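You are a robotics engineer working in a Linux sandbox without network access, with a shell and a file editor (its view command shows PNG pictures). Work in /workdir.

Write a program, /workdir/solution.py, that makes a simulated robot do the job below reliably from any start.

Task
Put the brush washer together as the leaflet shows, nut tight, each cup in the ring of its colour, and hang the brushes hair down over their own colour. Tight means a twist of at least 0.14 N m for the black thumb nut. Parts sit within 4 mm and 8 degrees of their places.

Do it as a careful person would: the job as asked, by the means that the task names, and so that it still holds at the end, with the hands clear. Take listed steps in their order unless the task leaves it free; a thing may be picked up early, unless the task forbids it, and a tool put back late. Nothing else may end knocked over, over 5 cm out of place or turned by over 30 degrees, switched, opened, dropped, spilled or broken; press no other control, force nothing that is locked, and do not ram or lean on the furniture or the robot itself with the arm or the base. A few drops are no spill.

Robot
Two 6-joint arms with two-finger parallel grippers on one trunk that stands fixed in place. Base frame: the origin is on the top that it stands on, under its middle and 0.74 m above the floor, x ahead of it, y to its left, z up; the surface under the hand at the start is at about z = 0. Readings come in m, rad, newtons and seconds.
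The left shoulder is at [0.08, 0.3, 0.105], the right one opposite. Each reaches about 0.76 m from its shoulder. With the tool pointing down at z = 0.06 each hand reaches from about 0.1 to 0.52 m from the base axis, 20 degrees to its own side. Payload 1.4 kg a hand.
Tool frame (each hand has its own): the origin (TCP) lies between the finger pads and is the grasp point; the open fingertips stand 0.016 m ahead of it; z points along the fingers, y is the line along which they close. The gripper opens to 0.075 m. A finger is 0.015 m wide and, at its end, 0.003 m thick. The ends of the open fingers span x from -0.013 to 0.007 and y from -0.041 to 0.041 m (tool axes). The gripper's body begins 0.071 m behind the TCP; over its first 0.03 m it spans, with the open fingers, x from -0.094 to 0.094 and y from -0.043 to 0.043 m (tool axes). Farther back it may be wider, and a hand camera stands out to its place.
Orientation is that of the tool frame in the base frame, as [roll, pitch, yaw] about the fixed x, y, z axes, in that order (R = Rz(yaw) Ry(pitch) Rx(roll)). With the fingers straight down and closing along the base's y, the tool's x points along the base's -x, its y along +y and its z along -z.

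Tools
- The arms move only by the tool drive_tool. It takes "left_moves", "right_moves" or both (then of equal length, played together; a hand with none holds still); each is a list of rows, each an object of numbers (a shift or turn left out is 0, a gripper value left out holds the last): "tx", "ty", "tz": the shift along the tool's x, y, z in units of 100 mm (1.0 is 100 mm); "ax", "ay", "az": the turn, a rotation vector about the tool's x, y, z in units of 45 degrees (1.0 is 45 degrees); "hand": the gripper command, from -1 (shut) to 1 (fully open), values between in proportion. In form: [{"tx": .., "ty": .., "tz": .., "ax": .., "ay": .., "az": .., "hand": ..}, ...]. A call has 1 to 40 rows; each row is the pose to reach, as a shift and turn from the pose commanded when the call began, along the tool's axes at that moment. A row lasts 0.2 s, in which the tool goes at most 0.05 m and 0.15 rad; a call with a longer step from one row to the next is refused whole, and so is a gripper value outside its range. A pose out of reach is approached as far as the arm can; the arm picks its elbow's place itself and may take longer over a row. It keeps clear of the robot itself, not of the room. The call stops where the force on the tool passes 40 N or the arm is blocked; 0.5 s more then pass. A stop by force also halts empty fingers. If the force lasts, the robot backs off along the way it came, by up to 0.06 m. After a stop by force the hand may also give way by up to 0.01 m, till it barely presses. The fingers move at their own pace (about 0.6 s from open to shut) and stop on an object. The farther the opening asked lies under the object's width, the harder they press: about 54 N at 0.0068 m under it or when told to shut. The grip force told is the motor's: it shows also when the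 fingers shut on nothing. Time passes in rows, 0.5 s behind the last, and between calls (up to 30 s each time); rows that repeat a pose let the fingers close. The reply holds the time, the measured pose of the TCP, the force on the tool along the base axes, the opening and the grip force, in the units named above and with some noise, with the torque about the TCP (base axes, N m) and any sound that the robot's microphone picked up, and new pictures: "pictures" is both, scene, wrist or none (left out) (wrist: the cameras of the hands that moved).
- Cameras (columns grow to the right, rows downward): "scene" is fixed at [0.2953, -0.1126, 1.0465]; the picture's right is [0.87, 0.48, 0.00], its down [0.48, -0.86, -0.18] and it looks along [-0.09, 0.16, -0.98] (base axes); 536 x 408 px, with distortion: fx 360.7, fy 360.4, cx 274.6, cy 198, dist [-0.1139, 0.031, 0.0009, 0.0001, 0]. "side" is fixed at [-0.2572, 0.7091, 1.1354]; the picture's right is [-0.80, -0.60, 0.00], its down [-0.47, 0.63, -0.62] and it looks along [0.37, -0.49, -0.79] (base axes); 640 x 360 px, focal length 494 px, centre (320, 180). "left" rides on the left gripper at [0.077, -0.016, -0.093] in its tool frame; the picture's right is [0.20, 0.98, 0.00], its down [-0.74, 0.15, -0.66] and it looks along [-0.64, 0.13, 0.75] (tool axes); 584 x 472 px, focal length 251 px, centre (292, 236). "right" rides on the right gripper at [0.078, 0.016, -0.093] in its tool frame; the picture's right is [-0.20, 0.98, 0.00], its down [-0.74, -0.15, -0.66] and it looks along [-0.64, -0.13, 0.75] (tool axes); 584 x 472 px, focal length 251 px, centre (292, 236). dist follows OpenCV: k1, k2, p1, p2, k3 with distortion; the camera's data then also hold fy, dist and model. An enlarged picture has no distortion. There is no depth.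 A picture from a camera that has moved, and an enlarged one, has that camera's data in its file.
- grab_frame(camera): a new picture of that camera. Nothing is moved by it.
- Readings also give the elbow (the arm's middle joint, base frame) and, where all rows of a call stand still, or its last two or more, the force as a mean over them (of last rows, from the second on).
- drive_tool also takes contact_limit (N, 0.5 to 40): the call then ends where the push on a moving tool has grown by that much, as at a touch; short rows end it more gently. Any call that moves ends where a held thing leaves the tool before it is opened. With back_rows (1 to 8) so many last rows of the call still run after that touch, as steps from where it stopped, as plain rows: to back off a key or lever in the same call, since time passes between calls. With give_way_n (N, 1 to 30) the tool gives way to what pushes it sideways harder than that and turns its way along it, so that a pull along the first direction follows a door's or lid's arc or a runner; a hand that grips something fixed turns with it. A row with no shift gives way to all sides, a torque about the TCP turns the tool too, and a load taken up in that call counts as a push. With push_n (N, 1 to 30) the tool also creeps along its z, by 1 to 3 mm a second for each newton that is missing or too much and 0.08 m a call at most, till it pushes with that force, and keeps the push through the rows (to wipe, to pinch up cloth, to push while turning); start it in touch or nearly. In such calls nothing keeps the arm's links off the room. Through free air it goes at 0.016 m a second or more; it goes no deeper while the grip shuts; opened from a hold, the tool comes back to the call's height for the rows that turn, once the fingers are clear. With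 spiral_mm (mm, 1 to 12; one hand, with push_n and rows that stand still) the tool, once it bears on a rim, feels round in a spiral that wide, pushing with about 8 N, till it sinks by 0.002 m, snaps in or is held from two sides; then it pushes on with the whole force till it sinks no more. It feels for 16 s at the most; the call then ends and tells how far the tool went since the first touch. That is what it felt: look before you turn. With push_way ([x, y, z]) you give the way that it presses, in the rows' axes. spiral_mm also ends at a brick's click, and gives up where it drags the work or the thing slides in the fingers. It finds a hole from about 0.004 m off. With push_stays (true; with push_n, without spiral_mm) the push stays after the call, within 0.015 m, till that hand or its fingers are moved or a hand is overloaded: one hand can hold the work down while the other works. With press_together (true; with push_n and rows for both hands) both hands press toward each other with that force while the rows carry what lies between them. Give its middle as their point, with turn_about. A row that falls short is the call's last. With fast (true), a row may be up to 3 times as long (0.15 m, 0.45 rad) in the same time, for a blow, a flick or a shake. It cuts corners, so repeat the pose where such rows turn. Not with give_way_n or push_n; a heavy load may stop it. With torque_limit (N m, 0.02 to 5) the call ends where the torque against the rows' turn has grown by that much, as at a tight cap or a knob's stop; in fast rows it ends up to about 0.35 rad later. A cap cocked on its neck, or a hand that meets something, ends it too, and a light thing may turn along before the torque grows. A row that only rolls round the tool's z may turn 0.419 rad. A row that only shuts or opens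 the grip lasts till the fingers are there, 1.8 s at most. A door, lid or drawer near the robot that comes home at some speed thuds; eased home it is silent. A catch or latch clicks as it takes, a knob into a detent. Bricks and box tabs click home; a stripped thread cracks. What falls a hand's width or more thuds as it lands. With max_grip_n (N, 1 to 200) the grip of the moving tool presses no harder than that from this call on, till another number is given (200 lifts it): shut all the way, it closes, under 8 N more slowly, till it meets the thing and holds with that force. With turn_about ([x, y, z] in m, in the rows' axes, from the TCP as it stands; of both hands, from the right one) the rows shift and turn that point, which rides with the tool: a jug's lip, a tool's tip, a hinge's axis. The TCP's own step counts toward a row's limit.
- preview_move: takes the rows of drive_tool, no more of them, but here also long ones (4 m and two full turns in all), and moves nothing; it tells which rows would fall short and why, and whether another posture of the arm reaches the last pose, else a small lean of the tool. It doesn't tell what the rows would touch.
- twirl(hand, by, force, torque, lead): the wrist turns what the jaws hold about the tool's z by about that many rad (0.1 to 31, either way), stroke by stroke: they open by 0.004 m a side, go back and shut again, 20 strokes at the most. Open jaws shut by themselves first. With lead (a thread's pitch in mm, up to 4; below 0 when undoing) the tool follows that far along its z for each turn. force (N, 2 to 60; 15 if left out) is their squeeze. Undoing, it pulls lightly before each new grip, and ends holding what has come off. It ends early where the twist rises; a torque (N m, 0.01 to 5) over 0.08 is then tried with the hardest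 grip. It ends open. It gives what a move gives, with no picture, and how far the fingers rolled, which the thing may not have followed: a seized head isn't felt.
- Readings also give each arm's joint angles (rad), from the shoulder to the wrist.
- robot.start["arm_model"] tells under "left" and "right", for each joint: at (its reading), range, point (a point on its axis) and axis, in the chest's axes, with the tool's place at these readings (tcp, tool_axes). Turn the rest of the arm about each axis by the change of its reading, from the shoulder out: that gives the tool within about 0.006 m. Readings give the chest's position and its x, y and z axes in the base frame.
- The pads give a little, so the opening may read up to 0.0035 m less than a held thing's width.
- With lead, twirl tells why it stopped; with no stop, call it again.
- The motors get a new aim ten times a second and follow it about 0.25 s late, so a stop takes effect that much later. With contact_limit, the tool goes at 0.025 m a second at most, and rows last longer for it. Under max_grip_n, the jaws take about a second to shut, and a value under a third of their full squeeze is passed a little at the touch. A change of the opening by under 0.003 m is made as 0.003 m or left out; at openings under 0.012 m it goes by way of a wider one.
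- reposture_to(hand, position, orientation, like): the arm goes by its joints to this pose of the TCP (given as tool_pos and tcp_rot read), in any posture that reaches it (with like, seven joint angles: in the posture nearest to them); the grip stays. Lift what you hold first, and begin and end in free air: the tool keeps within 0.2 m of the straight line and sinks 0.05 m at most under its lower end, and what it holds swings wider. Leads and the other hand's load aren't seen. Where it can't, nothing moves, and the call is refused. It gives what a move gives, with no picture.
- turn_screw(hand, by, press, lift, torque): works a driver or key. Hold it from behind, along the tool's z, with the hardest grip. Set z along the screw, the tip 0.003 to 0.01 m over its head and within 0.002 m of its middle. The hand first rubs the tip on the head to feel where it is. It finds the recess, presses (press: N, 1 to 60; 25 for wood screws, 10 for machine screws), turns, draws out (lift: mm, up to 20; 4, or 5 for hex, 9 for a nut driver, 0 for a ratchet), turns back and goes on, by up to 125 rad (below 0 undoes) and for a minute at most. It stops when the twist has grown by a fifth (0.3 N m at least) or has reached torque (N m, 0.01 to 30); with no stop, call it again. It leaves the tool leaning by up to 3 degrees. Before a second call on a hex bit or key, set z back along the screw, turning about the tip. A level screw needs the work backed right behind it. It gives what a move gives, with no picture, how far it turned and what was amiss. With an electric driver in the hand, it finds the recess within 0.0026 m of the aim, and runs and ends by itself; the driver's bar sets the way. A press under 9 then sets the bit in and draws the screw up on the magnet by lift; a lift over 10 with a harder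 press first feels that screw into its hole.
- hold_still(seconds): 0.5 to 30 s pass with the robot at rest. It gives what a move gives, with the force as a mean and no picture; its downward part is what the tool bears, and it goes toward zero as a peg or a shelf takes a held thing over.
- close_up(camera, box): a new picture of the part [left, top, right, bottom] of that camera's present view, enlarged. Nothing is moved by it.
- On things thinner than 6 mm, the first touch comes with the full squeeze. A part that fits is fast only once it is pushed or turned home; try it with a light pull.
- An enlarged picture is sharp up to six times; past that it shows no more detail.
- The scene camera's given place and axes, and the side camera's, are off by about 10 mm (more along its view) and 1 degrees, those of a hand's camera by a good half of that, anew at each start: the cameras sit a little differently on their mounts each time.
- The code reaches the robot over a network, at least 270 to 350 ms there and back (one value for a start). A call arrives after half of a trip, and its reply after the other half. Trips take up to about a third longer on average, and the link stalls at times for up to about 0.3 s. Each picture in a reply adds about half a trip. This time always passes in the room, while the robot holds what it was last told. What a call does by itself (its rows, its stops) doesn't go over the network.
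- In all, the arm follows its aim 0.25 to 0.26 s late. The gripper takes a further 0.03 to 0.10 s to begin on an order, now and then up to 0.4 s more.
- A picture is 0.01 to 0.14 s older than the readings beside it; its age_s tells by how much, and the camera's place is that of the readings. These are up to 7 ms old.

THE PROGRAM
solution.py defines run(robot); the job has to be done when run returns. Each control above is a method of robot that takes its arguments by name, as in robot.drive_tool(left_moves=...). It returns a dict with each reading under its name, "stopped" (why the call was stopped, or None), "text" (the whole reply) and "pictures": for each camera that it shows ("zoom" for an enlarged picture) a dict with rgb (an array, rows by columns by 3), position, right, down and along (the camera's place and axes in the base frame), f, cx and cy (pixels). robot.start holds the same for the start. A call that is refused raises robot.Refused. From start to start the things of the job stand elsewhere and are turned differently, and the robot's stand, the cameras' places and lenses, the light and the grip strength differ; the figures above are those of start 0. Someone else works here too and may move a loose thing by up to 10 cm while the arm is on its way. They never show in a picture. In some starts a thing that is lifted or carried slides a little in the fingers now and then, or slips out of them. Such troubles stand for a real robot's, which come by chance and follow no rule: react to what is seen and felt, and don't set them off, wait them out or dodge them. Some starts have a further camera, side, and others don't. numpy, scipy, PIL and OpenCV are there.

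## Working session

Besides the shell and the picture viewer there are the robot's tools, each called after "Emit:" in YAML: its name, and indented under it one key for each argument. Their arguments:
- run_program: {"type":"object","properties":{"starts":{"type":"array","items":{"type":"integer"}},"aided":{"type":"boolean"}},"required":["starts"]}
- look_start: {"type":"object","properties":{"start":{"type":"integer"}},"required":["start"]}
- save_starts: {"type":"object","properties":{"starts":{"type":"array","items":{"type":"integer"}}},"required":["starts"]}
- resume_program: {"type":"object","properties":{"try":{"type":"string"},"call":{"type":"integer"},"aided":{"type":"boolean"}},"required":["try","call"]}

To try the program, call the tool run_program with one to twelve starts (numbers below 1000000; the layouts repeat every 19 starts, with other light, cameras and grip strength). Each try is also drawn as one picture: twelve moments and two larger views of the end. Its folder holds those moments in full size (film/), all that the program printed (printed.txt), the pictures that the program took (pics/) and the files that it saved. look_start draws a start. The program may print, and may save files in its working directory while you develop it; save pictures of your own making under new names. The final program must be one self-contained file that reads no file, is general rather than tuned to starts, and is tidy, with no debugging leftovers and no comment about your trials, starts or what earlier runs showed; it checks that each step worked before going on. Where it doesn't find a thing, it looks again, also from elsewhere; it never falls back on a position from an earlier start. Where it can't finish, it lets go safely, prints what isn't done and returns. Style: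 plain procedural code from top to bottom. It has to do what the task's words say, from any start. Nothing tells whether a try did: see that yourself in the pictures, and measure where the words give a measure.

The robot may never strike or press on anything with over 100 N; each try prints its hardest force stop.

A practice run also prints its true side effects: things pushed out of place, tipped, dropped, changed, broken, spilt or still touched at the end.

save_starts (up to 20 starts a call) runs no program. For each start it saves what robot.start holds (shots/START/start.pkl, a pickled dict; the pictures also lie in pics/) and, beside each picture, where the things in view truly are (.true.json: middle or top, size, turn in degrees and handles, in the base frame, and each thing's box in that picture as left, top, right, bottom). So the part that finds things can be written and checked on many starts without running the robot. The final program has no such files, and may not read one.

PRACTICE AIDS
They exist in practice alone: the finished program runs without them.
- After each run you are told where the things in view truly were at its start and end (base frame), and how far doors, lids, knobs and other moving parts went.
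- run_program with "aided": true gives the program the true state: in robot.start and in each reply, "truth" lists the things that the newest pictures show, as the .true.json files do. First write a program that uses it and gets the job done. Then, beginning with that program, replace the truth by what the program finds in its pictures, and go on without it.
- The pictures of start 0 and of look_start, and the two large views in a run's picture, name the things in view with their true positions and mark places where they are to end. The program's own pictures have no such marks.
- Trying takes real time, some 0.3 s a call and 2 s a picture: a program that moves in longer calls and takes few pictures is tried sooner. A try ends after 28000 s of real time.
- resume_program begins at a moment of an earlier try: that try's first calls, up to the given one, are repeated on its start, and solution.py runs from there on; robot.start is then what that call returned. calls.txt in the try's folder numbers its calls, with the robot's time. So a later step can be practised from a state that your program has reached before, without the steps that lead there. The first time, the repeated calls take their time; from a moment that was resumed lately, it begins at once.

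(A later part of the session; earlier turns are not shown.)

```bash
cd /workdir; cat src/4a_outline.py src/4b_sight.py
```

```text
# ---------------------------------------------------------------- outlines

# An outline is a table of edge points in the thing's frame: place, direction along the edge,
# direction out of the thing, and the mix of red, green and blue that is stronger inside.
SHADES = {"red": [0.7, -0.7, 0], "yellow": [0, 0.7, -0.7], "blue": [-0.7, 0, 0.7], "warm": [0.7, 0, -0.7],
          "dark": [-0.05, -0.35, -0.6], "white": [1, 0, 0], "any": [0, 0, 0],
          "red on white": [0.2, -0.9, 0], "yellow on white": [0, 0.2, -0.9], "blue on white": [-0.9, 0, 0.2]}


def edge_points(places, along, out, shade):
    return np.hstack(np.broadcast_arrays(places, along, out, np.array(SHADES[shade], float)))


def line(a, b, out, shade, count):
    a, b = np.array(a, float), np.array(b, float)
    return edge_points(np.linspace(a, b, count + 2)[1:-1], b - a, out, shade)


def spokes(turns):
    return np.c_[np.cos(turns), np.sin(turns), 0 * turns]


def circle(radius, height, shade, count):
    out = spokes(np.arange(count) * 2 * np.pi / count)
    return edge_points(radius * out + height * UP, np.cross(UP, out), out, shade)


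def facing(points, eye):
    return np.einsum("ij,ij->i", eye - points[:, :3], points[:, 6:9]) > 0


def rim(eye, radius, bottom, top, shade, count, hollow=False):
    """The two half circles that bound a round wall as seen from the eye."""
    points = circle(radius, top, shade, count)
    if hollow:
        points[:, 6:9] *= -1
    near = facing(points, eye)
    points[near if eye[2] > bottom else ~near, 2] = bottom
    return points


def flanks(eye, profile, shade, count):
    """The two sides of a turned shape, given as (height, radius) pairs."""
    parts = []
    for (z0, r0), (z1, r1) in zip(profile, profile[1:]):
        z, r = np.linspace([z0, r0], [z1, r1], 2 * count + 1)[1::2].T
        slope = (r1 - r0) / (z1 - z0)
        cosine = (r + slope * (eye[2] - z)) / max(length(eye[:2]), 1)
        for side in (-1, 1):
            out = spokes(heading(eye) + side * np.arccos(cosine.clip(-1, 1)))
            points = edge_points(r[:, None] * out + np.outer(z, UP), slope * out + UP, out, shade)
            parts.append(points[np.abs(cosine) < 0.95])
    return np.vstack(parts)


def band(eye, radius, height, way, shade):
    """The edge across a rod, on the side that faces the eye."""
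    out = spokes(heading(eye) + np.linspace(-0.6, 0.6, 4))
    return edge_points(radius * out + height * UP, np.cross(UP, out), way * UP, shade)


def corners(across, height):
    return across / 3 ** 0.5 * spokes(np.arange(6) * 60 * DEG) + height * UP


def socket(across, height):
    ends = corners(across, height)
    return np.vstack([line(a, b, (a + b) * [1, 1, 0], "dark", 4) for a, b in zip(ends, np.roll(ends, 1, 0))])


def on_spokes(eye, part):
    """A part that stands 52 mm out on each of the three spokes."""
    parts = []
    for k in range(3):
        R, at = spin(2, k * 120 * DEG), 52 * spokes(np.array([k * 120 * DEG]))[0]
        points = part((eye - at) @ R, COLOURS[k])
        parts.append(np.c_[points[:, :3] @ R.T + at, points[:, 3:6] @ R.T, points[:, 6:9] @ R.T, points[:, 9:]])
    return np.vstack(parts)


def base_outline(eye, _):
    def ring(eye, colour):
        shade = colour + " on white"
        return np.vstack([rim(eye, 32, 12, 18.5, shade, 36), rim(eye, 28, 12, 18.5, shade, 24, hollow=True)])

    plate = circle(91.6, 12, "white", 72)
    return np.vstack([plate[~facing(plate, eye * [0.6, 0.6, 1])], on_spokes(eye, ring), socket(16.4, 36)])


def cup_outline(eye, thing):
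    colour = thing["colour"]
    return np.vstack([rim(eye, 25, 45, 45, colour + " on white", 40, hollow=True),
                      rim(eye, 27, 0, 44.6, colour, 40), flanks(eye, [(4, 27), (43, 27)], colour, 8)])


def grid_outline(eye, _):
    return np.vstack([rim(eye, 21.8, 0, 7.4, "dark", 40), rim(eye, 5.6, 40, 53.7, "dark", 12),
                      flanks(eye, [(41, 5.6), (53, 5.6)], "dark", 4), flanks(eye, [(22, 2.8), (38, 2.8)], "dark", 3)])


def nut_outline(eye, _):
    return np.vstack([rim(eye, 13.6, 0, 16, "dark", 36), flanks(eye, [(1, 13.8), (15, 13.8)], "dark", 4),
                      circle(3, 16, "dark", 8)])


def post_outline(eye, _):
    parts = [flanks(eye, [(115, 3), (125, 3)], "any", 3), band(eye, 2, 126, 1, "any")]
    for across, bottom, top, count in ((16, 3, 94, 10), (12, 96, 110.5, 3)):
        ends = corners(across, 0)
        faces = ends + np.roll(ends, 1, 0)
        seen = np.einsum("ij,ij->i", faces, eye - ends) > 0.25 * length(faces) * length(eye[:2])
        for k in range(6):
            if seen[k] or seen[(k + 1) % 6]:
                parts.append(line(ends[k] + bottom * UP, ends[k] + top * UP, np.cross(UP, eye), "any", count))
            if seen[k]:
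                parts.append(line(ends[k] + top * UP, ends[k - 1] + top * UP, UP, "any", 2))
            if seen[k] and bottom < 10:
                parts.append(line(ends[k] + bottom * UP, ends[k - 1] + bottom * UP, UP, "any", 2))
    return np.vstack(parts)


def hanger_outline(eye, _):
    def head(eye, _):
        parts = []
        for side in (-1, 1):
            parts.append(circle(6.25, 10, "dark", 12) + np.r_[0, 15 * side, np.zeros(10)])
            walls = np.vstack([line([-7, 27 * side, 10], [7, 27 * side, 10], [0, side, 0], "white", 3),
                               line([-33, 9 * side, 9.5], [-13, 9 * side, 9.5], [0, side, 0], "white", 4),
                               line([12 * side, 8, 10], [12 * side, 23, 10], [side, 0, 0], "white", 3),
                               line([12 * side, -8, 10], [12 * side, -23, 10], [side, 0, 0], "white", 3)])
            parts.append(walls[~facing(walls, eye)])
        return np.vstack(parts)

    return np.vstack([on_spokes(eye, head), socket(12.5, 20), circle(16.5, 20, "any", 18)])


def brush_outline(eye, thing):
    colour = thing["colour"]
    handle = [(79, 5.25), (102, 5.25), (125, 5.2), (148, 4.35), (167, 2.9)]
    return np.vstack([
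        flanks(eye, [(3, 1.3), (9, 3.4), (16, 4.8), (23, 4.5)], "warm", 2), band(eye, 4.5, 24, 1, "warm"),
        flanks(eye, [(26, 4.6), (44, 5.2)], "any", 3), band(eye, 5.25, 48.5, -1, colour),
        flanks(eye, [(50, 5.25), (69, 5.25)], colour, 4), flanks(eye, [(72.5, 9.4), (75.5, 9.4)], "dark", 2),
        band(eye, 8.5 if eye[2] > 74 else 5.3, 71.5, -1, "dark"),
        band(eye, 8.5 if eye[2] < 74 else 5.3, 76.5, 1, "dark"),
        flanks(eye, handle, colour, 4), band(eye, 1.5, 170, 1, colour)])


def leaflet_outline(*_):
    ends = carry(LEAFLET_LEAN, [[0, 210, 240], [0, 210, 0], [0, -210, 0], [0, -210, 240]])
    return np.vstack([line(a, b, a + b - 2 * ends.mean(0), "white", count)
                      for a, b, count in zip(ends, ends[1:], (18, 40, 18))])


def finger_outline(eye, thing):
    parts, half = [], thing["opening"] / MM / 2
    for side in (-1, 1):
        tip, bend, root, inner, back, heel = np.array(
            [[6.24, 3, 16], [7.83, 6.02, -11], [7.7, 21.45, -48], [6.24, 0, 16], [-6.24, 0, 16], [-38.3, 0, -30]]
        ) * [1, side, 1] + [0, side * half, 0]
        parts += [line(tip, bend, [0, side, 0], "dark", 8), line(bend, root, [0, side, 0], "dark", 9),
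                  line(inner, tip, UP, "dark", 2)]
        if side * eye[1] < half - 4:
            parts.append(line(back, heel, [0, -side, 0], "dark", 14))
        if side * eye[1] < half - 12:
            parts.append(line(inner, back, [0, -side, 0], "dark", 3))
    return np.vstack(parts)


OUTLINES = {"base": base_outline, "cup": cup_outline, "grid": grid_outline, "nut": nut_outline,
            "post": post_outline, "hanger": hanger_outline, "brush": brush_outline,
            "leaflet": leaflet_outline, "fingers": finger_outline}


def blocked_by(solid, points, eye):
    """Which of the points the solid hides from the eye."""
    at, round_, (a, b, bottom, top) = solid
    skin = 0.9 * MM
    start = (points - at[:3, 3]) @ at[:3, :3]
    way = (eye - points) @ at[:3, :3] + 1e-9
    cuts = [(np.array([[bottom + skin], [top - skin]]) - start[:, 2]) / way[:, 2]]
    if round_:
        square = np.einsum("ij,ij->i", way[:, :2], way[:, :2])
        middle = -np.einsum("ij,ij->i", start[:, :2], way[:, :2]) / square
        inside = (b - skin) ** 2 - length(start[:, :2] + middle[:, None] * way[:, :2]) ** 2
        cuts.append(middle + np.array([[-1], [1]]) * np.sqrt(inside.clip(0) / square))
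    else:
        cuts += [(np.array([[skin - half], [half - skin]]) - start[:, k]) / way[:, k] for k, half in enumerate((a, b))]
    enter, leave = np.min(cuts, 1).max(0).clip(0), np.max(cuts, 1).min(0).clip(max=1)
    hit = leave > enter
    if round_ and a:
        hit &= np.maximum(*[length(start[:, :2] + t[:, None] * way[:, :2]) for t in (enter, leave)]) > a + skin
    return hit


def hidden(points, eye, solids, balls=()):
    hit = np.zeros(len(points), bool)
    for solid in solids:
        hit |= blocked_by(solid, points, eye)
    if len(balls):
        way, to_ball = points - eye, balls[:, :3] - eye
        share = ((way @ to_ball.T) / length(way)[:, None] ** 2).clip(0, 1)
        hit |= (length(share[..., None] * way[:, None] - to_ball) < balls[:, 3]).any(1)
    return hit


def part_outline(view, thing, pose):
    """Edge points of the thing at this pose, in the base frame, but for those that it hides itself."""
    eye = (view["pose"][:3, 3] - pose[:3, 3]) @ pose[:3, :3]
    points = OUTLINES[thing["kind"]](eye / MM, thing)
    if thing["kind"] not in ("leaflet", "fingers", "post", "brush"):
        points = points[~hidden(points[:, :3] * MM, eye, SOLIDS[thing["kind"]])]
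    R = pose[:3, :3]
    return np.c_[carry(pose, points[:, :3] * MM), points[:, 3:6] @ R.T, points[:, 6:9] @ R.T, points[:, 9:]]


def outline(view, thing, pose):
    """The thing's edge points; those of the base take in the cups that stand on it."""
    points, solids = [part_outline(view, thing, pose)], []
    if thing["kind"] == "base":
        for cup in THINGS.values():
            if cup["kind"] == "cup" and cup["seated"]:
                points.append(part_outline(view, cup, pose @ cup["seat"]))
                solids += solids_of("cup", pose @ cup["seat"])
    points = np.vstack(points)
    return points[~hidden(points[:, :3], view["pose"][:3, 3], solids + solids_of("base", pose))] if solids else points


# ---------------------------------------------------------------- pictures

def camera_pose(picture):
    axes = np.array([picture["right"], picture["down"], picture["along"]]).T
    return frame(Rotation.from_matrix(axes).as_matrix(), picture["position"])


def view_of(picture, pose, own_hand=None):
    """A picture made ready for fitting, with the balls of the arms that stand in it."""
    balls = [placed_balls(tool_pose(hand), hand_balls(hand, ARMS[hand]["width"], camera=False))
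             if hand == own_hand else robot_balls(hand, ARMS[hand]["q"], hand_balls(hand, ARMS[hand]["width"]))
             for hand in HANDS]
    return dict(image=cv2.GaussianBlur(picture["rgb"].astype(np.float32), (0, 0), 0.8), pose=pose,
                f=picture["f"], centre=np.array([picture["cx"], picture["cy"]]), balls=np.vstack(balls), slopes={})


def project(view, points):
    local = (points - view["pose"][:3, 3]) @ view["pose"][:3, :3]
    return view["centre"] + view["f"] * local[..., :2] / local[..., 2:].clip(0.01)


def in_picture(view, pixels, border=6):
    return ((pixels > border) & (pixels < np.array(view["image"].shape[1::-1]) - border)).all(-1)


def enlarged(camera, pose, point, zoom):
    """Close-up of the part of the camera's picture round a point."""
    lens = CELL["lenses"][camera]
    size = lens["size"]
    corner = np.clip(project(dict(lens, pose=pose), point) - size / zoom / 2, 0, size - size / zoom)
    box = [*corner.tolist(), *(corner + size / zoom).tolist()]
    return CELL["robot"].close_up(camera=camera, box=box)["pictures"]["zoom"]


def hand_view(hand, point=None, zoom=1.6):
    """A new picture of the hand's camera: all of it, or enlarged round a point."""
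    arm = ARMS[hand]
    if point is None:
        picture = CELL["robot"].grab_frame(camera=hand)["pictures"][hand]
    else:
        picture = enlarged(hand, tool_pose(hand) @ arm["mount"], point, zoom)
    arm["q"] = angles(shifted(camera_pose(picture) @ np.linalg.inv(MOUNTS[hand]), -SHOULDERS[hand]))
    return view_of(picture, tool_pose(hand) @ arm["mount"], hand)


def framed_view(hand, points):
    """A new picture of the hand's camera, enlarged as far as all these points stay in it."""
    lens = dict(CELL["lenses"][hand], pose=tool_pose(hand) @ ARMS[hand]["mount"])
    pixels = project(lens, points).clip(0, lens["size"])
    low, high = pixels.min(0), pixels.max(0)
    ray = np.r_[((low + high) / 2 - lens["centre"]) / lens["f"], 1]
    return hand_view(hand, carry(lens["pose"], ray), np.clip((lens["size"] / (1.25 * (high - low) + 20)).min(), 1.1, 5))


def scene_view(point=None):
    """A new picture of the scene camera: enlarged round a point, or all of it pieced together."""
    if point is not None:
        return view_of(enlarged("scene", CELL["scene"], point, 3), CELL["scene"])
    lens = CELL["lenses"]["scene"]
    size, (cx, cy) = lens["size"], 3 * lens["centre"]
    whole = dict(rgb=np.zeros((*(size[::-1] * 3), 3), np.float32), f=2.8 * lens["f"], cx=cx, cy=cy)
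    for corner in grid_of(*np.outer(size, [0.32, 0, 0.64])):
        box = [*corner.tolist(), *(corner + 0.36 * size).tolist()]
        tile = CELL["robot"].close_up(camera="scene", box=box)["pictures"]["zoom"]
        scale = whole["f"] / tile["f"]
        shift = [whole[c] - 0.5 - scale * (tile[c] - 0.5) for c in ("cx", "cy")]
        layer = cv2.warpAffine(np.dstack([tile["rgb"], np.ones(size[::-1])]).astype(np.float32),
                               np.c_[scale * np.eye(2), shift], tuple(3 * size))
        covered, filled = layer[..., 3] > 0.999, whole["rgb"].any(2)
        both = covered & filled
        gain = np.median((whole["rgb"][both] + 1) / (layer[both, :3] + 1), 0) if both.any() else 1
        whole["rgb"][covered & ~filled] = gain * layer[covered & ~filled, :3]
    return view_of(whole, CELL["scene"])


def across_edges(view, points):
    """Pixels of the edge points, and the picture's directions across the edges, out of the thing."""
    pixels = project(view, points[:, :3])
    along, out = (project(view, points[:, :3] + 1e-6 * points[:, k:k + 3]) - pixels for k in (3, 6))
    normals = along[:, ::-1] * [1, -1] / (length(along)[:, None] + 1e-15)
    return pixels, normals * np.where(np.einsum("ij,ij->i", normals, out) < 0, -1, 1)[:, None]


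def contrast(steps, shades):
    """How much the colour steps from outside to inside look like the expected ones."""
    return np.where(shades.any(-1), np.einsum("...c,...c->...", steps, shades), 0.45 * length(steps))


def scan(view, thing, trials, grain, keep=3, accept=lambda pose: True):
    """The poses whose outlines suit the picture best. trials: pairs of a pose and shifts for it."""
    trials = [(turn, shifts) for turn, shifts in trials if len(shifts)]
    if not trials:
        return []
    distance = length(trials[0][0][:3, 3] + trials[0][1].mean(0) - view["pose"][:3, 3])
    blur = float(np.round(np.clip(0.6 * grain * view["f"] / distance, 1, 8)))
    if blur not in view["slopes"]:
        smooth = cv2.GaussianBlur(np.log(view["image"] + 30), (0, 0), blur)
        slopes = np.stack(np.gradient(smooth, axis=(1, 0)), 2) * -2.5 * blur
        slopes[[0, -1]] = slopes[:, [0, -1]] = 0
        view["slopes"][blur] = slopes
    slopes, limit = view["slopes"][blur], np.array(view["image"].shape[1::-1]) - 1
    found = []
    for turn, shifts in trials:
        cells = np.floor((shifts - shifts.min(0)) / max(0.1, distance / 5)) @ [1, 100, 0]
        for cell in np.unique(cells):
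            best = shifts[cells == cell]
            middle = best.mean(0)
            points = outline(view, thing, shifted(turn, middle))
            normals = across_edges(view, points)[1]
            for part in (slice(0, None, max(1, len(points) // 22)), slice(None)):
                places = points[part, :3] + (best - middle)[:, None]
                column, row = np.moveaxis(project(view, places).clip(0, limit).astype(int), -1, 0)
                steps = (slopes[row, column] * normals[part, :, None]).sum(2)
                scores = np.tanh(contrast(steps, points[part, 9:]) / 0.12).mean(1)
                order = np.argsort(-scores)[:max(40, len(best) // 25)]
                best, scores = best[order], scores[order]
            found += [(score, shifted(turn, shift)) for score, shift in zip(scores[:25], best)]
    poses = []
    for _, pose in sorted(found, key=lambda item: -item[0])[:1000]:
        if all(length(gap(pose, other) * [1, 1, 1, 0.04, 0.04, 0.04]) > 0.015 for other in poses) and accept(pose):
            poses.append(pose)
        if len(poses) == keep:
            break
    return poses


def nearest_edges(view, points, reach):
    """For each edge point: its pixel, the way across, how far off the picture's edge lies, and its strength."""
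    pixels, normals = across_edges(view, points)
    offsets = np.arange(-reach - 1.5, reach + 1.6, 0.5)
    tracks = (pixels[:, None] + offsets[:, None] * normals[:, None] - 0.5).astype(np.float32)
    aside = (normals[:, None, ::-1] * [1.3, -1.3]).astype(np.float32)
    colours = sum(cv2.remap(view["image"], tracks + k * aside, None, cv2.INTER_LINEAR, borderMode=cv2.BORDER_REPLICATE)
                  for k in (-1, 0, 1)) / 3
    steps = (colours[:, :-4] - colours[:, 4:]) / (colours.mean(1, keepdims=True) + 30)
    strength = contrast(steps, points[:, None, 9:])
    before, at, after, offsets = strength[:, :-2], strength[:, 1:-1], strength[:, 2:], offsets[3:-3]
    peaks = np.where((at >= before) & (at > after), np.tanh(at / 0.25), -1)
    pick = np.arange(len(points)), (peaks * (1 - 0.5 * (offsets / reach) ** 2)).argmax(1)
    bend = np.minimum(before[pick] - 2 * at[pick] + after[pick], -1e-6)
    off = offsets[pick[1]] + (0.25 * (before[pick] - after[pick]) / bend).clip(-0.5, 0.5)
    return pixels, normals, off, np.where(peaks[pick] > 0, at[pick], 0)


def fit(sights, pose, spread, pivot=None, solids=(), reach=3.0):
    """Move the pose until the outlines lie on the pictures' edges.

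    sights: (view, thing) pairs. spread: how far the pose may be off, in mm and degrees, along and
    about the pivot's axes. Returns the pose and the share of the edge points that were met.
    """
    pivot = frame(p=pose[:3, 3]) if pivot is None else pivot
    held, x = np.linalg.inv(pivot) @ pose, np.zeros(6)
    # The seventh unknown is by how many pixels blur and glare make the thing look fatter.
    stiffness = np.diag(1 / np.r_[np.multiply(spread, [MM] * 3 + [DEG] * 3) + 1e-7, 0.7] ** 2)
    for step, share in enumerate((1, 1, 0.7, 0.5, 0.35, 0.25, 0, 0, 0)):
        moved = pivot @ nudge(x)
        if step in (0, 3, 6):
            shown, total = [], 0
            for view, thing in sights:
                points = outline(view, thing, moved @ held)
                total += len(points)
                points = points[in_picture(view, project(view, points[:, :3]))
                                & ~hidden(points[:, :3], view["pose"][:3, 3], solids, view["balls"])]
                shown.append((view, points, np.linalg.inv(moved)))
            if min(len(points) for _, points, _ in shown) < 10:
                return pose, 0.0
        slopes, offs, weights, met = [], [], [], []
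        for view, points, back in shown:
            D = moved @ back
            points = np.c_[carry(D, points[:, :3]), points[:, 3:6] @ D[:3, :3].T, points[:, 6:9] @ D[:3, :3].T, points[:, 9:]]
            scale = view["f"] * MM / np.median(length(points[:, :3] - view["pose"][:3, 3]))
            pixels, normals, off, strength = nearest_edges(view, points, max(2.0, 0.8 * scale, share * reach * scale))
            trials = [carry(pivot @ nudge(x + d) @ np.linalg.inv(moved), points[:, :3]) for d in 1e-5 * np.eye(6)]
            slopes.append(np.c_[np.einsum("knd,nd->nk", project(view, np.array(trials)) - pixels, normals) / 1e-5,
                                points[:, 9:].any(1)])
            offs.append(off)
            weights.append(np.c_[np.tanh(strength / 0.1), 0 * off + max(0.6, 0.3 * scale, 0.4 * share * reach * scale)])
            met.append((strength > 0.035) & (np.abs(off) < max(1.3, 0.65 * scale)))
        slopes, offs, (trust, noise) = np.vstack(slopes), np.concatenate(offs), np.vstack(weights).T
        change = np.zeros(7)
        for _ in range(3):
            weight = 0.3 * trust / (noise ** 2 + (offs - slopes @ change) ** 2)
            change = np.linalg.solve(slopes.T * weight @ slopes + stiffness,
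                                     slopes.T @ (weight * offs) - stiffness[:, :6] @ x)
        x = x + change[:6]
    met = np.concatenate(met)
    return pivot @ nudge(x) @ held, met.sum() / max(len(met), 0.25 * total, 16)
```

```bash
cd /workdir; cat src/4c_find.py src/5_plan.py src/5b_calib.py
```

```text
# ---------------------------------------------------------------- finding things

# core: height of the thing's middle on its axis; marks, shade, by: spots on it and how they stand
# out from the table; headings: the turns to try, in degrees; lies: height of the axis as it lies;
# beside: spots next to it that are darker than it.
LOOKS = {
    "base": dict(core=12, marks=[[-76, 0, 12], [38, 66, 12], [38, -66, 12], [-30, 0, 12]], shade="white", by=0.1,
                 headings=np.arange(0, 360, 10)),
    "cup": dict(core=45, marks=[[0, 0, 45]], shade="white", by=0.0, headings=[0]),
    "grid": dict(core=7, marks=[[0, 0, 7]], shade="dark", by=0.08, headings=[0]),
    "nut": dict(core=16, marks=[[0, 0, 16]], shade="dark", by=0.08, headings=[0]),
    "hanger": dict(core=20, marks=[[52, 0, 10], [-26, 45, 10], [-26, -45, 10]], shade="white", by=0.12,
                   headings=np.arange(0, 120, 6)),
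    "post": dict(core=55, marks=[[0, -8, 55], [0, -8, 10], [0, -8, 88]], shade="white", by=0.05,
                 beside=[[15, 0, 55], [-15, 0, 55], [0, 0, -7], [0, 0, 122], [15, 0, 10], [-15, 0, 10]],
                 headings=np.arange(0, 360, 4), lies=8),
    "brush": dict(core=90, marks=[[0, 0, 90], [0, 0, 60], [0, 0, 120]], shade=None, by=0.2,
                  headings=np.arange(0, 360, 5), lies=22),
}
GOOD_FITS = {"base": 0.6, "cup": 0.55, "grid": 0.62, "nut": 0.7, "hanger": 0.6, "post": 0.45, "brush": 0.62}


def core_of(kind, pose):
    return carry(pose, LOOKS[kind]["core"] * MM * UP)


def resting_poses(kind):
    """The thing at rest over the origin, turned every way."""
    look = LOOKS[kind]
    R = spin(2, np.array(look["headings"]) * DEG)
    if "lies" not in look:
        return frame(R)
    R = R @ spin(1, 90 * DEG) @ spin(2, -90 * DEG)
    return frame(R, (look["lies"] * UP - look["core"] * R[:, :, 2]) * MM)


def turned_about(pose, point, angle):
    """The pose turned about the vertical through a point."""
    return frame(spin(2, angle), point) @ frame(p=-point) @ pose


def colours_at(view, points):
    pixels = project(view, points)
    column, row = pixels.clip(0, np.array(view["image"].shape[1::-1]) - 1).astype(int).T
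    return np.log(view["image"][row, column] + 30)


def has_its_colour(view, thing, pose):
    cup = thing["kind"] == "cup"
    spots = carry(pose, MM * (circle(26, 45, "any", 40)[:, :3] if cup else np.outer(np.arange(52, 160, 3), UP)))
    spots = spots[in_picture(view, project(view, spots)) & ~hidden(spots, view["pose"][:3, 3], [], view["balls"])]
    hues = colours_at(view, spots) @ np.array([SHADES[colour] for colour in COLOURS]).T
    own = COLOURS.index(thing["colour"])
    lead = hues[:, own] - np.delete(hues, own, 1).max(1)
    return len(lead) > 4 and np.median(lead) > (0 if cup else 0.2)


def ends_like_the_post(view, pose):
    """Whether a lying bar ends where the post does, with the table showing on both sides of the stud."""
    flat = frame(spin(2, heading(pose[:3, 2])), pose[:3, 3])

    def stands_out(along, across):
        spots = grid_of(along, across, [0.0]) * MM
        aside = np.where(spots[:, 1:2] < 0, -1, 1) * [0, 0.022, 0] + spots * [1, 0, 1]
        return np.median(length(colours_at(view, carry(flat, spots)) - colours_at(view, carry(flat, aside))))

    body = stands_out(np.arange(10, 90, 5), [-5, -1, 1, 5])
    ends = max(stands_out([118, 121, 124, 127], [-6.5, 6.5]), stands_out([-13, -11, -9], [-5, -1, 1, 5]))
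    return ends < 0.75 * body


def is_taken(name, pose):
    """Whether another thing of its kind is known to be at this pose."""
    kind = THINGS[name]["kind"]
    return any(other != name and thing["kind"] == kind and thing["pose"] is not None
               and length(core_of(kind, thing["pose"]) - core_of(kind, pose)) < 0.02 for other, thing in THINGS.items())


def search(view, name, trials, grain, spread, guesses=()):
    """Where the thing is in this view, going by guesses and trial poses; None if it isn't seen."""
    thing = THINGS[name]
    kind = thing["kind"]

    def possible(pose):
        return not is_taken(name, pose) and (kind != "post" or not is_lying(pose) or ends_like_the_post(view, pose))

    best = (GOOD_FITS[kind], None)
    twins = sum(other["kind"] == kind for other in THINGS.values())
    nearby = grid_of(np.arange(-6, 7), np.arange(-6, 7), [0]) * grain * 0.6
    rough = scan(view, thing, trials, grain, 3 + twins, possible)
    for start in [*guesses, *(scan(view, thing, [(pose, nearby)], grain, 1)[0] for pose in rough)]:
        pivot = frame(p=core_of(kind, start))
        pose, share = fit([(view, thing)], start, spread, pivot, known_solids([name]), reach=1.5 * grain / MM)
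        dev_candidate(view, name, pose, share)  #DEV
        if share > best[0] and possible(pose) and (not thing["colour"] or has_its_colour(view, thing, pose)):
            best = (share, pose)
        if best[0] > 0.85:
            break
    return best[1]


def table_spots(step):
    """Points on the table within reach of the arms."""
    spots = grid_of(np.arange(0.02, 0.69, step), np.arange(-0.45, 0.65, step), [0.0])
    if THINGS["leaflet"]["pose"] is not None:
        x, y, _ = carry(np.linalg.inv(THINGS["leaflet"]["pose"]), spots).T
        spots = spots[(x < 0) | (y > 0.2)]
    return spots[np.minimum(*[length(spots - SHOULDERS[hand]) for hand in HANDS]) < 0.7]


def search_table(view, name, unknown_height=False):
    """Look for the thing wherever the view shows the table."""
    thing = THINGS[name]
    look, spots = LOOKS[thing["kind"]], table_spots(0.003)
    spots = spots[in_picture(view, project(view, spots))]
    if not len(spots):
        return None
    shade = SHADES[look["shade"] or thing["colour"]]
    table = np.median(colours_at(view, spots), 0)
    for solid in known_solids([name]) if thing["kind"] != "brush" else []:
        for height in (0.004, 0.022):
            spots = spots[distance_to(solid, spots + height * UP) > 0.003]
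    turns, trials = resting_poses(thing["kind"]), []
    if "lies" in look:
        middle = colours_at(view, spots + carry(turns[0], np.array(look["marks"][0]) * MM)) - table
        grey = np.abs(middle @ np.array([SHADES["red"], SHADES["yellow"]]).T - 0.08).max(1) < 0.16
        spots = spots[(middle @ shade > look["by"]) & (grey | bool(thing["colour"]))]
    for turn in turns:
        likely, marks = spots, carry(turn, np.array(look["marks"]) * MM)
        for mark in marks:
            likely = likely[(colours_at(view, likely + mark) - table) @ shade > look["by"]]
        for spot in look.get("beside", []):
            step = colours_at(view, likely + marks[0]) - colours_at(view, likely + carry(turn, np.array(spot) * MM))
            likely = likely[step @ shade > 0.1]
        trials.append((turn, likely))
    height = 30 if unknown_height else 3 if "lies" in look else 0
    return search(view, name, trials, 0.003, [6, 6, height, 0.3, 0.3, 6 * (len(turns) > 1)])


def search_near(view, name, wide=False, loose=False):
    """Look for the thing where it should be, or within a hand's breadth of there."""
    thing = THINGS[name]
    kind, pose = thing["kind"], thing["pose"]
    oriented = len(LOOKS[kind]["headings"]) > 1
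    turns = np.array(LOOKS[kind]["headings"] if wide else [0, -4, 4] if oriented else [0]) * DEG
    reach, grain = (0.12, 0.004) if wide else (0.02, 0.002)
    steps = np.arange(-reach, reach + 1e-6, grain)
    trials = [(turned_about(pose, core_of(kind, pose), turn), grid_of(steps, steps, [0.0])) for turn in turns]
    play = 5 if loose else 2.5 if is_lying(pose) else 1
    return search(view, name, trials, grain, [6, 6, play, 0.2 * play, 0.2 * play, 5 * oriented], [pose])


def find_leaflet(view):
    shifts = grid_of(np.arange(0.4, 0.68, 0.007), np.arange(-0.2, 0.3, 0.007), [0.0])
    trials = [(frame(spin(2, turn * DEG)), shifts) for turn in range(-12, 13, 3)]
    fits = [fit([(view, THINGS["leaflet"])], start, [8, 8, 3, 1, 3, 3], reach=10)
            for start in scan(view, THINGS["leaflet"], trials, 0.008)]
    pose, share = max(fits, key=lambda item: item[1])
    dev_candidate(view, "leaflet", pose, share)  #DEV
    return pose if share > 0.4 else None


def note_pose(name, pose):
    """Remember where a thing is; what is seated on the base goes along with it."""
    if name == "base" and THINGS[name]["pose"] is not None:
        change = pose @ np.linalg.inv(THINGS[name]["pose"])
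        for thing in THINGS.values():
            if thing["seated"]:
                thing["pose"] = change @ thing["pose"]
    THINGS[name]["pose"] = pose


def level(pose, height=0.0):
    return frame(spin(2, heading(pose[:3, 0])), [*pose[:2, 3], height])


def note_rack():
    """The rack is known from the brushes that lie in it."""
    for thing in THINGS.values():
        if thing["kind"] == "brush" and thing["pose"] is not None:
            tip = frame(spin(2, heading(thing["pose"][:3, 2])), thing["pose"][:3, 3] * [1, 1, 0])
            CELL["rack"] += [block(half, 16, 0, top, tip @ frame(p=[x * MM, 0, 0]))
                             for x, half, top in ((85, 40, 5), (57, 4, 22), (114, 4, 22))]


# ---------------------------------------------------------------- grasps

# at: place of the grip on the thing's axis; below: how far the fingertips reach under it;
# width and open: finger opening on the thing and on the way to it; force: squeeze in N;
# depth: how far the thing goes into its seat; turns: its equal turns about its axis;
# twist: how many degrees it may turn about that axis as the fingers close.
GRIPS = {
    "cup": dict(at=[35], below=11, width=54, open=75, force=14, depth=7, turns=24, twist=0),
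    "grid": dict(at=[47], below=8, width=12, open=30, force=20, depth=41, turns=24, twist=0),
    "post": dict(at=[80, 68], below=6, width=18.4, open=38, force=45, depth=24, turns=6, twist=8),
    "hanger": dict(at=[16.5], below=5, width=33, open=50, force=35, depth=32, turns=3, twist=3),
    "nut": dict(at=[8], below=6, width=28, open=44, force=25, depth=0, turns=24, twist=0),
    "brush": dict(at=[94, 132], below=10, width=10.5, open=24, force=30, depth=71.5, turns=36, twist=0),
}
HOVER = 0.065


def is_lying(pose):
    return abs(pose[2, 2]) < 0.5


def grasp_poses(kind, pose):
    """Tool poses that hold the thing where it stands or lies, and their tilts."""
    grip = GRIPS[kind]
    if is_lying(pose):
        yaws, tilts = heading(pose[:3, 2]) + np.array([0, np.pi]), np.arange(-35, 46, 5)
    else:
        yaws, tilts = np.arange(24) * 15 * DEG, np.array([0, 8, 16, 24, 32, -12])
    yaw, tilt, at = grid_of(yaws, tilts * DEG, np.array(grip["at"]) * MM).T
    R = pointing_down(yaw, tilt)
    points = pose[:3, 3] + at[:, None] * pose[:3, 2]
    below = np.minimum(grip["below"] * MM, points[:, 2] - 0.002)
    bite = 0.016 - (below - 0.0062 * np.abs(np.sin(tilt))) / np.cos(tilt)
    return frame(R, points - bite[:, None] * R[:, :, 2]), tilt


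def rating(hand, poses, rises, opening, without, margin=0.02):
    """How well the hand can work at each pose and at these heights over it; under 0 it cannot."""
    q = np.stack([joints_for(hand, shifted(poses, rise * UP)) for rise in rises])
    bent = np.nan_to_num(q[..., 2]).min(0) - STRETCHED
    score = np.minimum((joint_room(q).min(0) - margin) / 0.2, bent / 0.7).clip(max=1)
    for row in q:
        able = np.flatnonzero(score > 0)
        if len(able):
            free = clearance(hand, row[able], opening, without=without)
            score[able] = np.minimum(score[able], 0.1 + free / 0.01)
    return score


def seat_poses(kind, seat, grip):
    """Tool poses that bring the held thing into its seat, one for each equal turn."""
    turns = 1 if is_lying(seat) else GRIPS[kind]["turns"]
    return seat @ frame(spin(2, np.arange(turns) * 2 * np.pi / turns)) @ np.linalg.inv(grip)


def best_seat_pose(hand, name, seat, grip):
    """Best way to set the held thing down: (rating, tool pose)."""
    kind = THINGS[name]["kind"]
    poses = seat_poses(kind, seat, grip)
    on_washer = seat[2, 3] > 0.008 and not is_lying(seat)
    opening = (GRIPS[kind]["width"] + 11) * MM
    if kind == "nut" and on_washer:
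        upright = poses[0, 2, 2] < -np.cos(5 * DEG)
        room = np.nan_to_num(np.abs(joints_for(hand, poses)[:, 5]), nan=9)
        score = np.minimum(rating(hand, poses, [-0.012], opening, [name], -0.15), 1 - room / 2) * upright
        return score.max(), poses[score.argmax()]
    top = GRIPS[kind]["depth"] * MM + 0.008 if on_washer else 0.03
    score = rating(hand, poses, (0, top / 2, top), opening, [name])
    to_middle = THINGS["base"]["pose"][:2, 3] - seat[:2, 3]
    score = np.where(score > 0, score + 0.02 * (1 - poses[:, :2, 0] @ to_middle / 0.3), score)
    return score.max(), poses[score.argmax()]


def within_reach(hand, tool):
    """The pose, or one with the held thing in the same place and the tool tilted until the arm can reach it."""
    grip = ARMS[hand]["grip"]
    point = (tool @ grip)[:3, 3]
    sideways = np.cross(point - SHOULDERS[hand], UP) / length((point - SHOULDERS[hand])[:2])
    for tilt in np.arange(0, 26) * DEG:
        pose = frame(p=point) @ nudge(np.r_[0, 0, 0, tilt * sideways]) @ frame(p=-point) @ tool
        if joint_room(joints_for(hand, pose)) > 0.005:
            return pose
    raise Trouble("the pose is out of reach")


def best_grasp(name, pose, seat):
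    """Best way to take a thing from its pose to a seat: (rating, hand, pose in the tool)."""
    kind = THINGS[name]["kind"]
    poses, tilts = grasp_poses(kind, pose)
    best = (0, None, None)
    for hand in HANDS:
        score = rating(hand, poses, (0, 0.025, HOVER), GRIPS[kind]["open"] * MM, [name])
        if not is_lying(pose):
            score -= 0.3 * np.abs(tilts) * score.clip(0)
        tried = set()
        for k in np.argsort(-score):
            if score[k] <= best[0]:
                break
            if tilts[k] in tried and GRIPS[kind]["turns"] > 6 and not is_lying(pose):
                continue
            tried.add(tilts[k])
            grip = np.linalg.inv(poses[k]) @ pose
            total = score[k] * (1 - abs(tilts[k]) if seat is None else min(1, best_seat_pose(hand, name, seat, grip)[0]))
            if total > best[0]:
                best = (total, hand, grip)
    return best


def relay_spot(hand, name, seat):
    """A free pose on the table where this hand can set the held thing down and a hand can take it to its seat."""
    kind, grip = THINGS[name]["kind"], ARMS[hand]["grip"]
    turns = resting_poses(kind)
    if kind == "brush":
        turns = shifted(turns, -0.0125 * UP)
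    if is_lying(turns[0]):
        turns = turns[::4] @ frame(spin(2, heading(-grip[2, :3]) - heading(turns[0, 2, :3])))
    spots = frame(p=grid_of(np.arange(0.14, 0.5, 0.03), np.arange(-0.15, 0.46, 0.03), [0.0]))
    spots = (spots[:, None] @ turns[:1 if not is_lying(turns[0]) else None]).reshape(-1, 4, 4)
    balls = placed_balls(spots, np.array(BULK[kind]) * MM)
    centres = balls[..., :3].reshape(-1, 3)
    free = np.min([distance_to(solid, centres) for solid in known_solids([name])], 0) - balls[..., 3].ravel()
    free[Delaunay(CELL["area"]).find_simplex(centres[:, :2]) < 0] = 0
    spots = spots[free.reshape(len(spots), -1).min(1) > 0.022]
    if is_lying(turns[0]) and len(spots):
        spots = spots[joint_room(joints_for(hand, spots @ np.linalg.inv(grip))) > 0.05]
    best, order = (0, None), CELL["rng"].permutation(len(spots))
    for spot in spots[order[:60]]:
        score = min(1, best_seat_pose(hand, name, spot, grip)[0])
        if score > best[0]:
            score *= best_grasp(name, spot, seat)[0]
            best = max(best, (score, spot), key=lambda item: item[0])
        if best[0] > 0.6:
            break
    if best[1] is None:
        raise Trouble(f"there is no place to lay the {name} down")
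    dev_note("relay", name, best[0], best[1][:3, 3] / MM, heading(best[1][:3, 2]) / DEG)  #DEV
    return best[1]


# ---------------------------------------------------------------- calibration

def calibrate_camera(hand):
    """Find how the camera sits on the hand from pictures of the fingers."""
    arm, sights = ARMS[hand], []
    for opening in (0.03, WIDEST):
        width = set_fingers(hand, opening)
        view = hand_view(hand, carry(tool_pose(hand), [0, 0, -0.008]), 1.25)
        sights.append((dict(view, pose=MOUNTS[hand], balls=()), dict(kind="fingers", opening=width)))
    steps = np.arange(-0.0165, 0.017, 0.0015)
    starts = [start for view, fingers in sights
              for start in scan(view, fingers, [(np.eye(4), grid_of(steps, steps, steps))], 0.001, keep=2)]
    fits = [fit(sights, start, [8, 8, 8, 0.5, 0.5, 0.5], np.eye(4), reach=2.5) for start in starts]
    seen, share = max(fits, key=lambda item: item[1])
    dev_note("fingers", hand, share, gap(np.eye(4), seen) / ([MM] * 3 + [DEG] * 3), views=sights, pose=seen)  #DEV
    if share < 0.6:
        raise Trouble(f"the {hand} camera does not show the fingers")
    arm["mount"] = np.linalg.inv(seen) @ MOUNTS[hand]


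def view_postures(hand, point, distances, tilts):
    """Joint angles at which the hand's camera shows the point over the fingers."""
    rng = CELL["rng"]
    R = pointing_down(rng.uniform(-np.pi, np.pi, 6000), rng.uniform(*tilts, 6000) * DEG) \
        @ spin(0, rng.uniform(-25, 25, 6000) * DEG)
    ahead = ARMS[hand]["mount"][:3, 3] + np.outer(rng.uniform(*distances, 6000), [-0.36, 0, 0.93])
    q = joints_for(hand, frame(R, point - np.einsum("nij,nj->ni", R, ahead)))
    q = q[(joint_room(q) > 0.1) & (q[:, 2] > STRETCHED) & (np.abs(q[:, 4]) < 1.3) & (np.abs(q[:, 5]) < 1.7)][:200]
    return q[clearance(hand, q, WIDEST, floor=HEADROOM) > 0.025] if len(q) else q


def viewpoints(hand, point, count, distances=(0.2, 0.3)):
    """Some postures to look at the point from, unlike each other."""
    q = view_postures(hand, point, distances, (-30, 50))
    if not len(q):
        raise Trouble("there is no place to look from")
    chosen = [q[length(q - READY).argmin()]]
    while len(chosen) < count:
        chosen.append(q[length((q[:, None] - chosen) * [2, 2, 2, 1.5, 1, 0.7]).min(1).argmax()])
    ordered = chosen[:1]
    for _ in chosen[1:]:
        ordered.append(min((c for c in chosen if not any(c is d for d in ordered)),
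                           key=lambda c: length(c - ordered[-1])))
    return ordered


def solve_arm(hand, sightings, mount):
    """Fit joint offsets, shoulder and camera to the base as seen from several postures. Returns the worst miss."""
    arm, base = ARMS[hand], THINGS["base"]["pose"]
    q, seen = (np.array(column) for column in zip(*sightings))
    spread = np.r_[np.array([0.5, 0.5, 1, 3, 1.5, 2.5]) * DEG, [0.01] * 3, [0.0006] * 3, [0.25 * DEG] * 3,
                   0.04, 0.04, 4 * DEG]
    noise = np.r_[0.0005, 0.0005, 0.0007, [0.25 * DEG] * 3]

    def unpack(x):
        x = x * spread
        return x[:6], SHOULDERS[hand] + x[6:9], mount @ nudge(x[9:15]), base @ nudge([*x[15:17], 0, 0, 0, x[17]])

    def misses(x):
        offsets, origin, camera, pose = unpack(x)
        at_ready = links(READY + offsets)[3][:3, 3] + origin - links(READY)[3][:3, 3] - SHOULDERS[hand]
        return np.r_[(gap(pose, shifted(links(q + offsets)[3], origin) @ camera @ seen) / noise).ravel(),
                     x, at_ready / 0.004]

    solution = least_squares(misses, np.zeros(len(spread)), max_nfev=30)
    arm["offsets"], arm["origin"], arm["mount"], pose = unpack(solution.x)
    note_pose("base", pose)
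    dev_note("solve", hand, len(q), np.abs(solution.fun[:6 * len(q)]).max(), arm["offsets"] / DEG, (arm["origin"] - SHOULDERS[hand]) / MM, solution.x[9:15], pose[:2, 3] / MM)  #DEV
    return np.abs(solution.fun[:6 * len(q)]).max()


def calibrate_arm(hand):
    """Look at the base from several sides to learn where the tool truly is at given readings."""
    arm, base = ARMS[hand], THINGS["base"]
    mount, sightings = arm["mount"], []
    arm.update(offsets=np.zeros(6), origin=SHOULDERS[hand])
    try:
        for q in viewpoints(hand, base["pose"][:3, 3], 5):
            travel(hand, q)
            view = hand_view(hand, base["pose"][:3, 3], 1.3)
            reach = 0.06 if len(sightings) < 2 else 0.03
            steps = np.arange(-reach, reach + 1e-6, 0.004)
            trials = [(turned_about(base["pose"], base["pose"][:3, 3], turn * DEG),
                       grid_of(steps, steps, np.arange(-2, 3) * reach / 4)) for turn in (-6, 0, 6)]
            pose = search(view, "base", trials, 0.004, [15, 15, 15, 5, 5, 5])
            if pose is None:
                raise Trouble("the base is not where it was")
            pose = fit([(view, base)], pose, [15, 15, 15, 5, 5, 5], reach=2)[0]
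            sightings.append((arm["q"], np.linalg.inv(view["pose"]) @ pose))
            if solve_arm(hand, sightings, mount) > 5:
                raise Trouble("the views of the base do not agree")
    except Trouble:
        arm.update(offsets=np.zeros(6), origin=SHOULDERS[hand], mount=mount)
        raise
```

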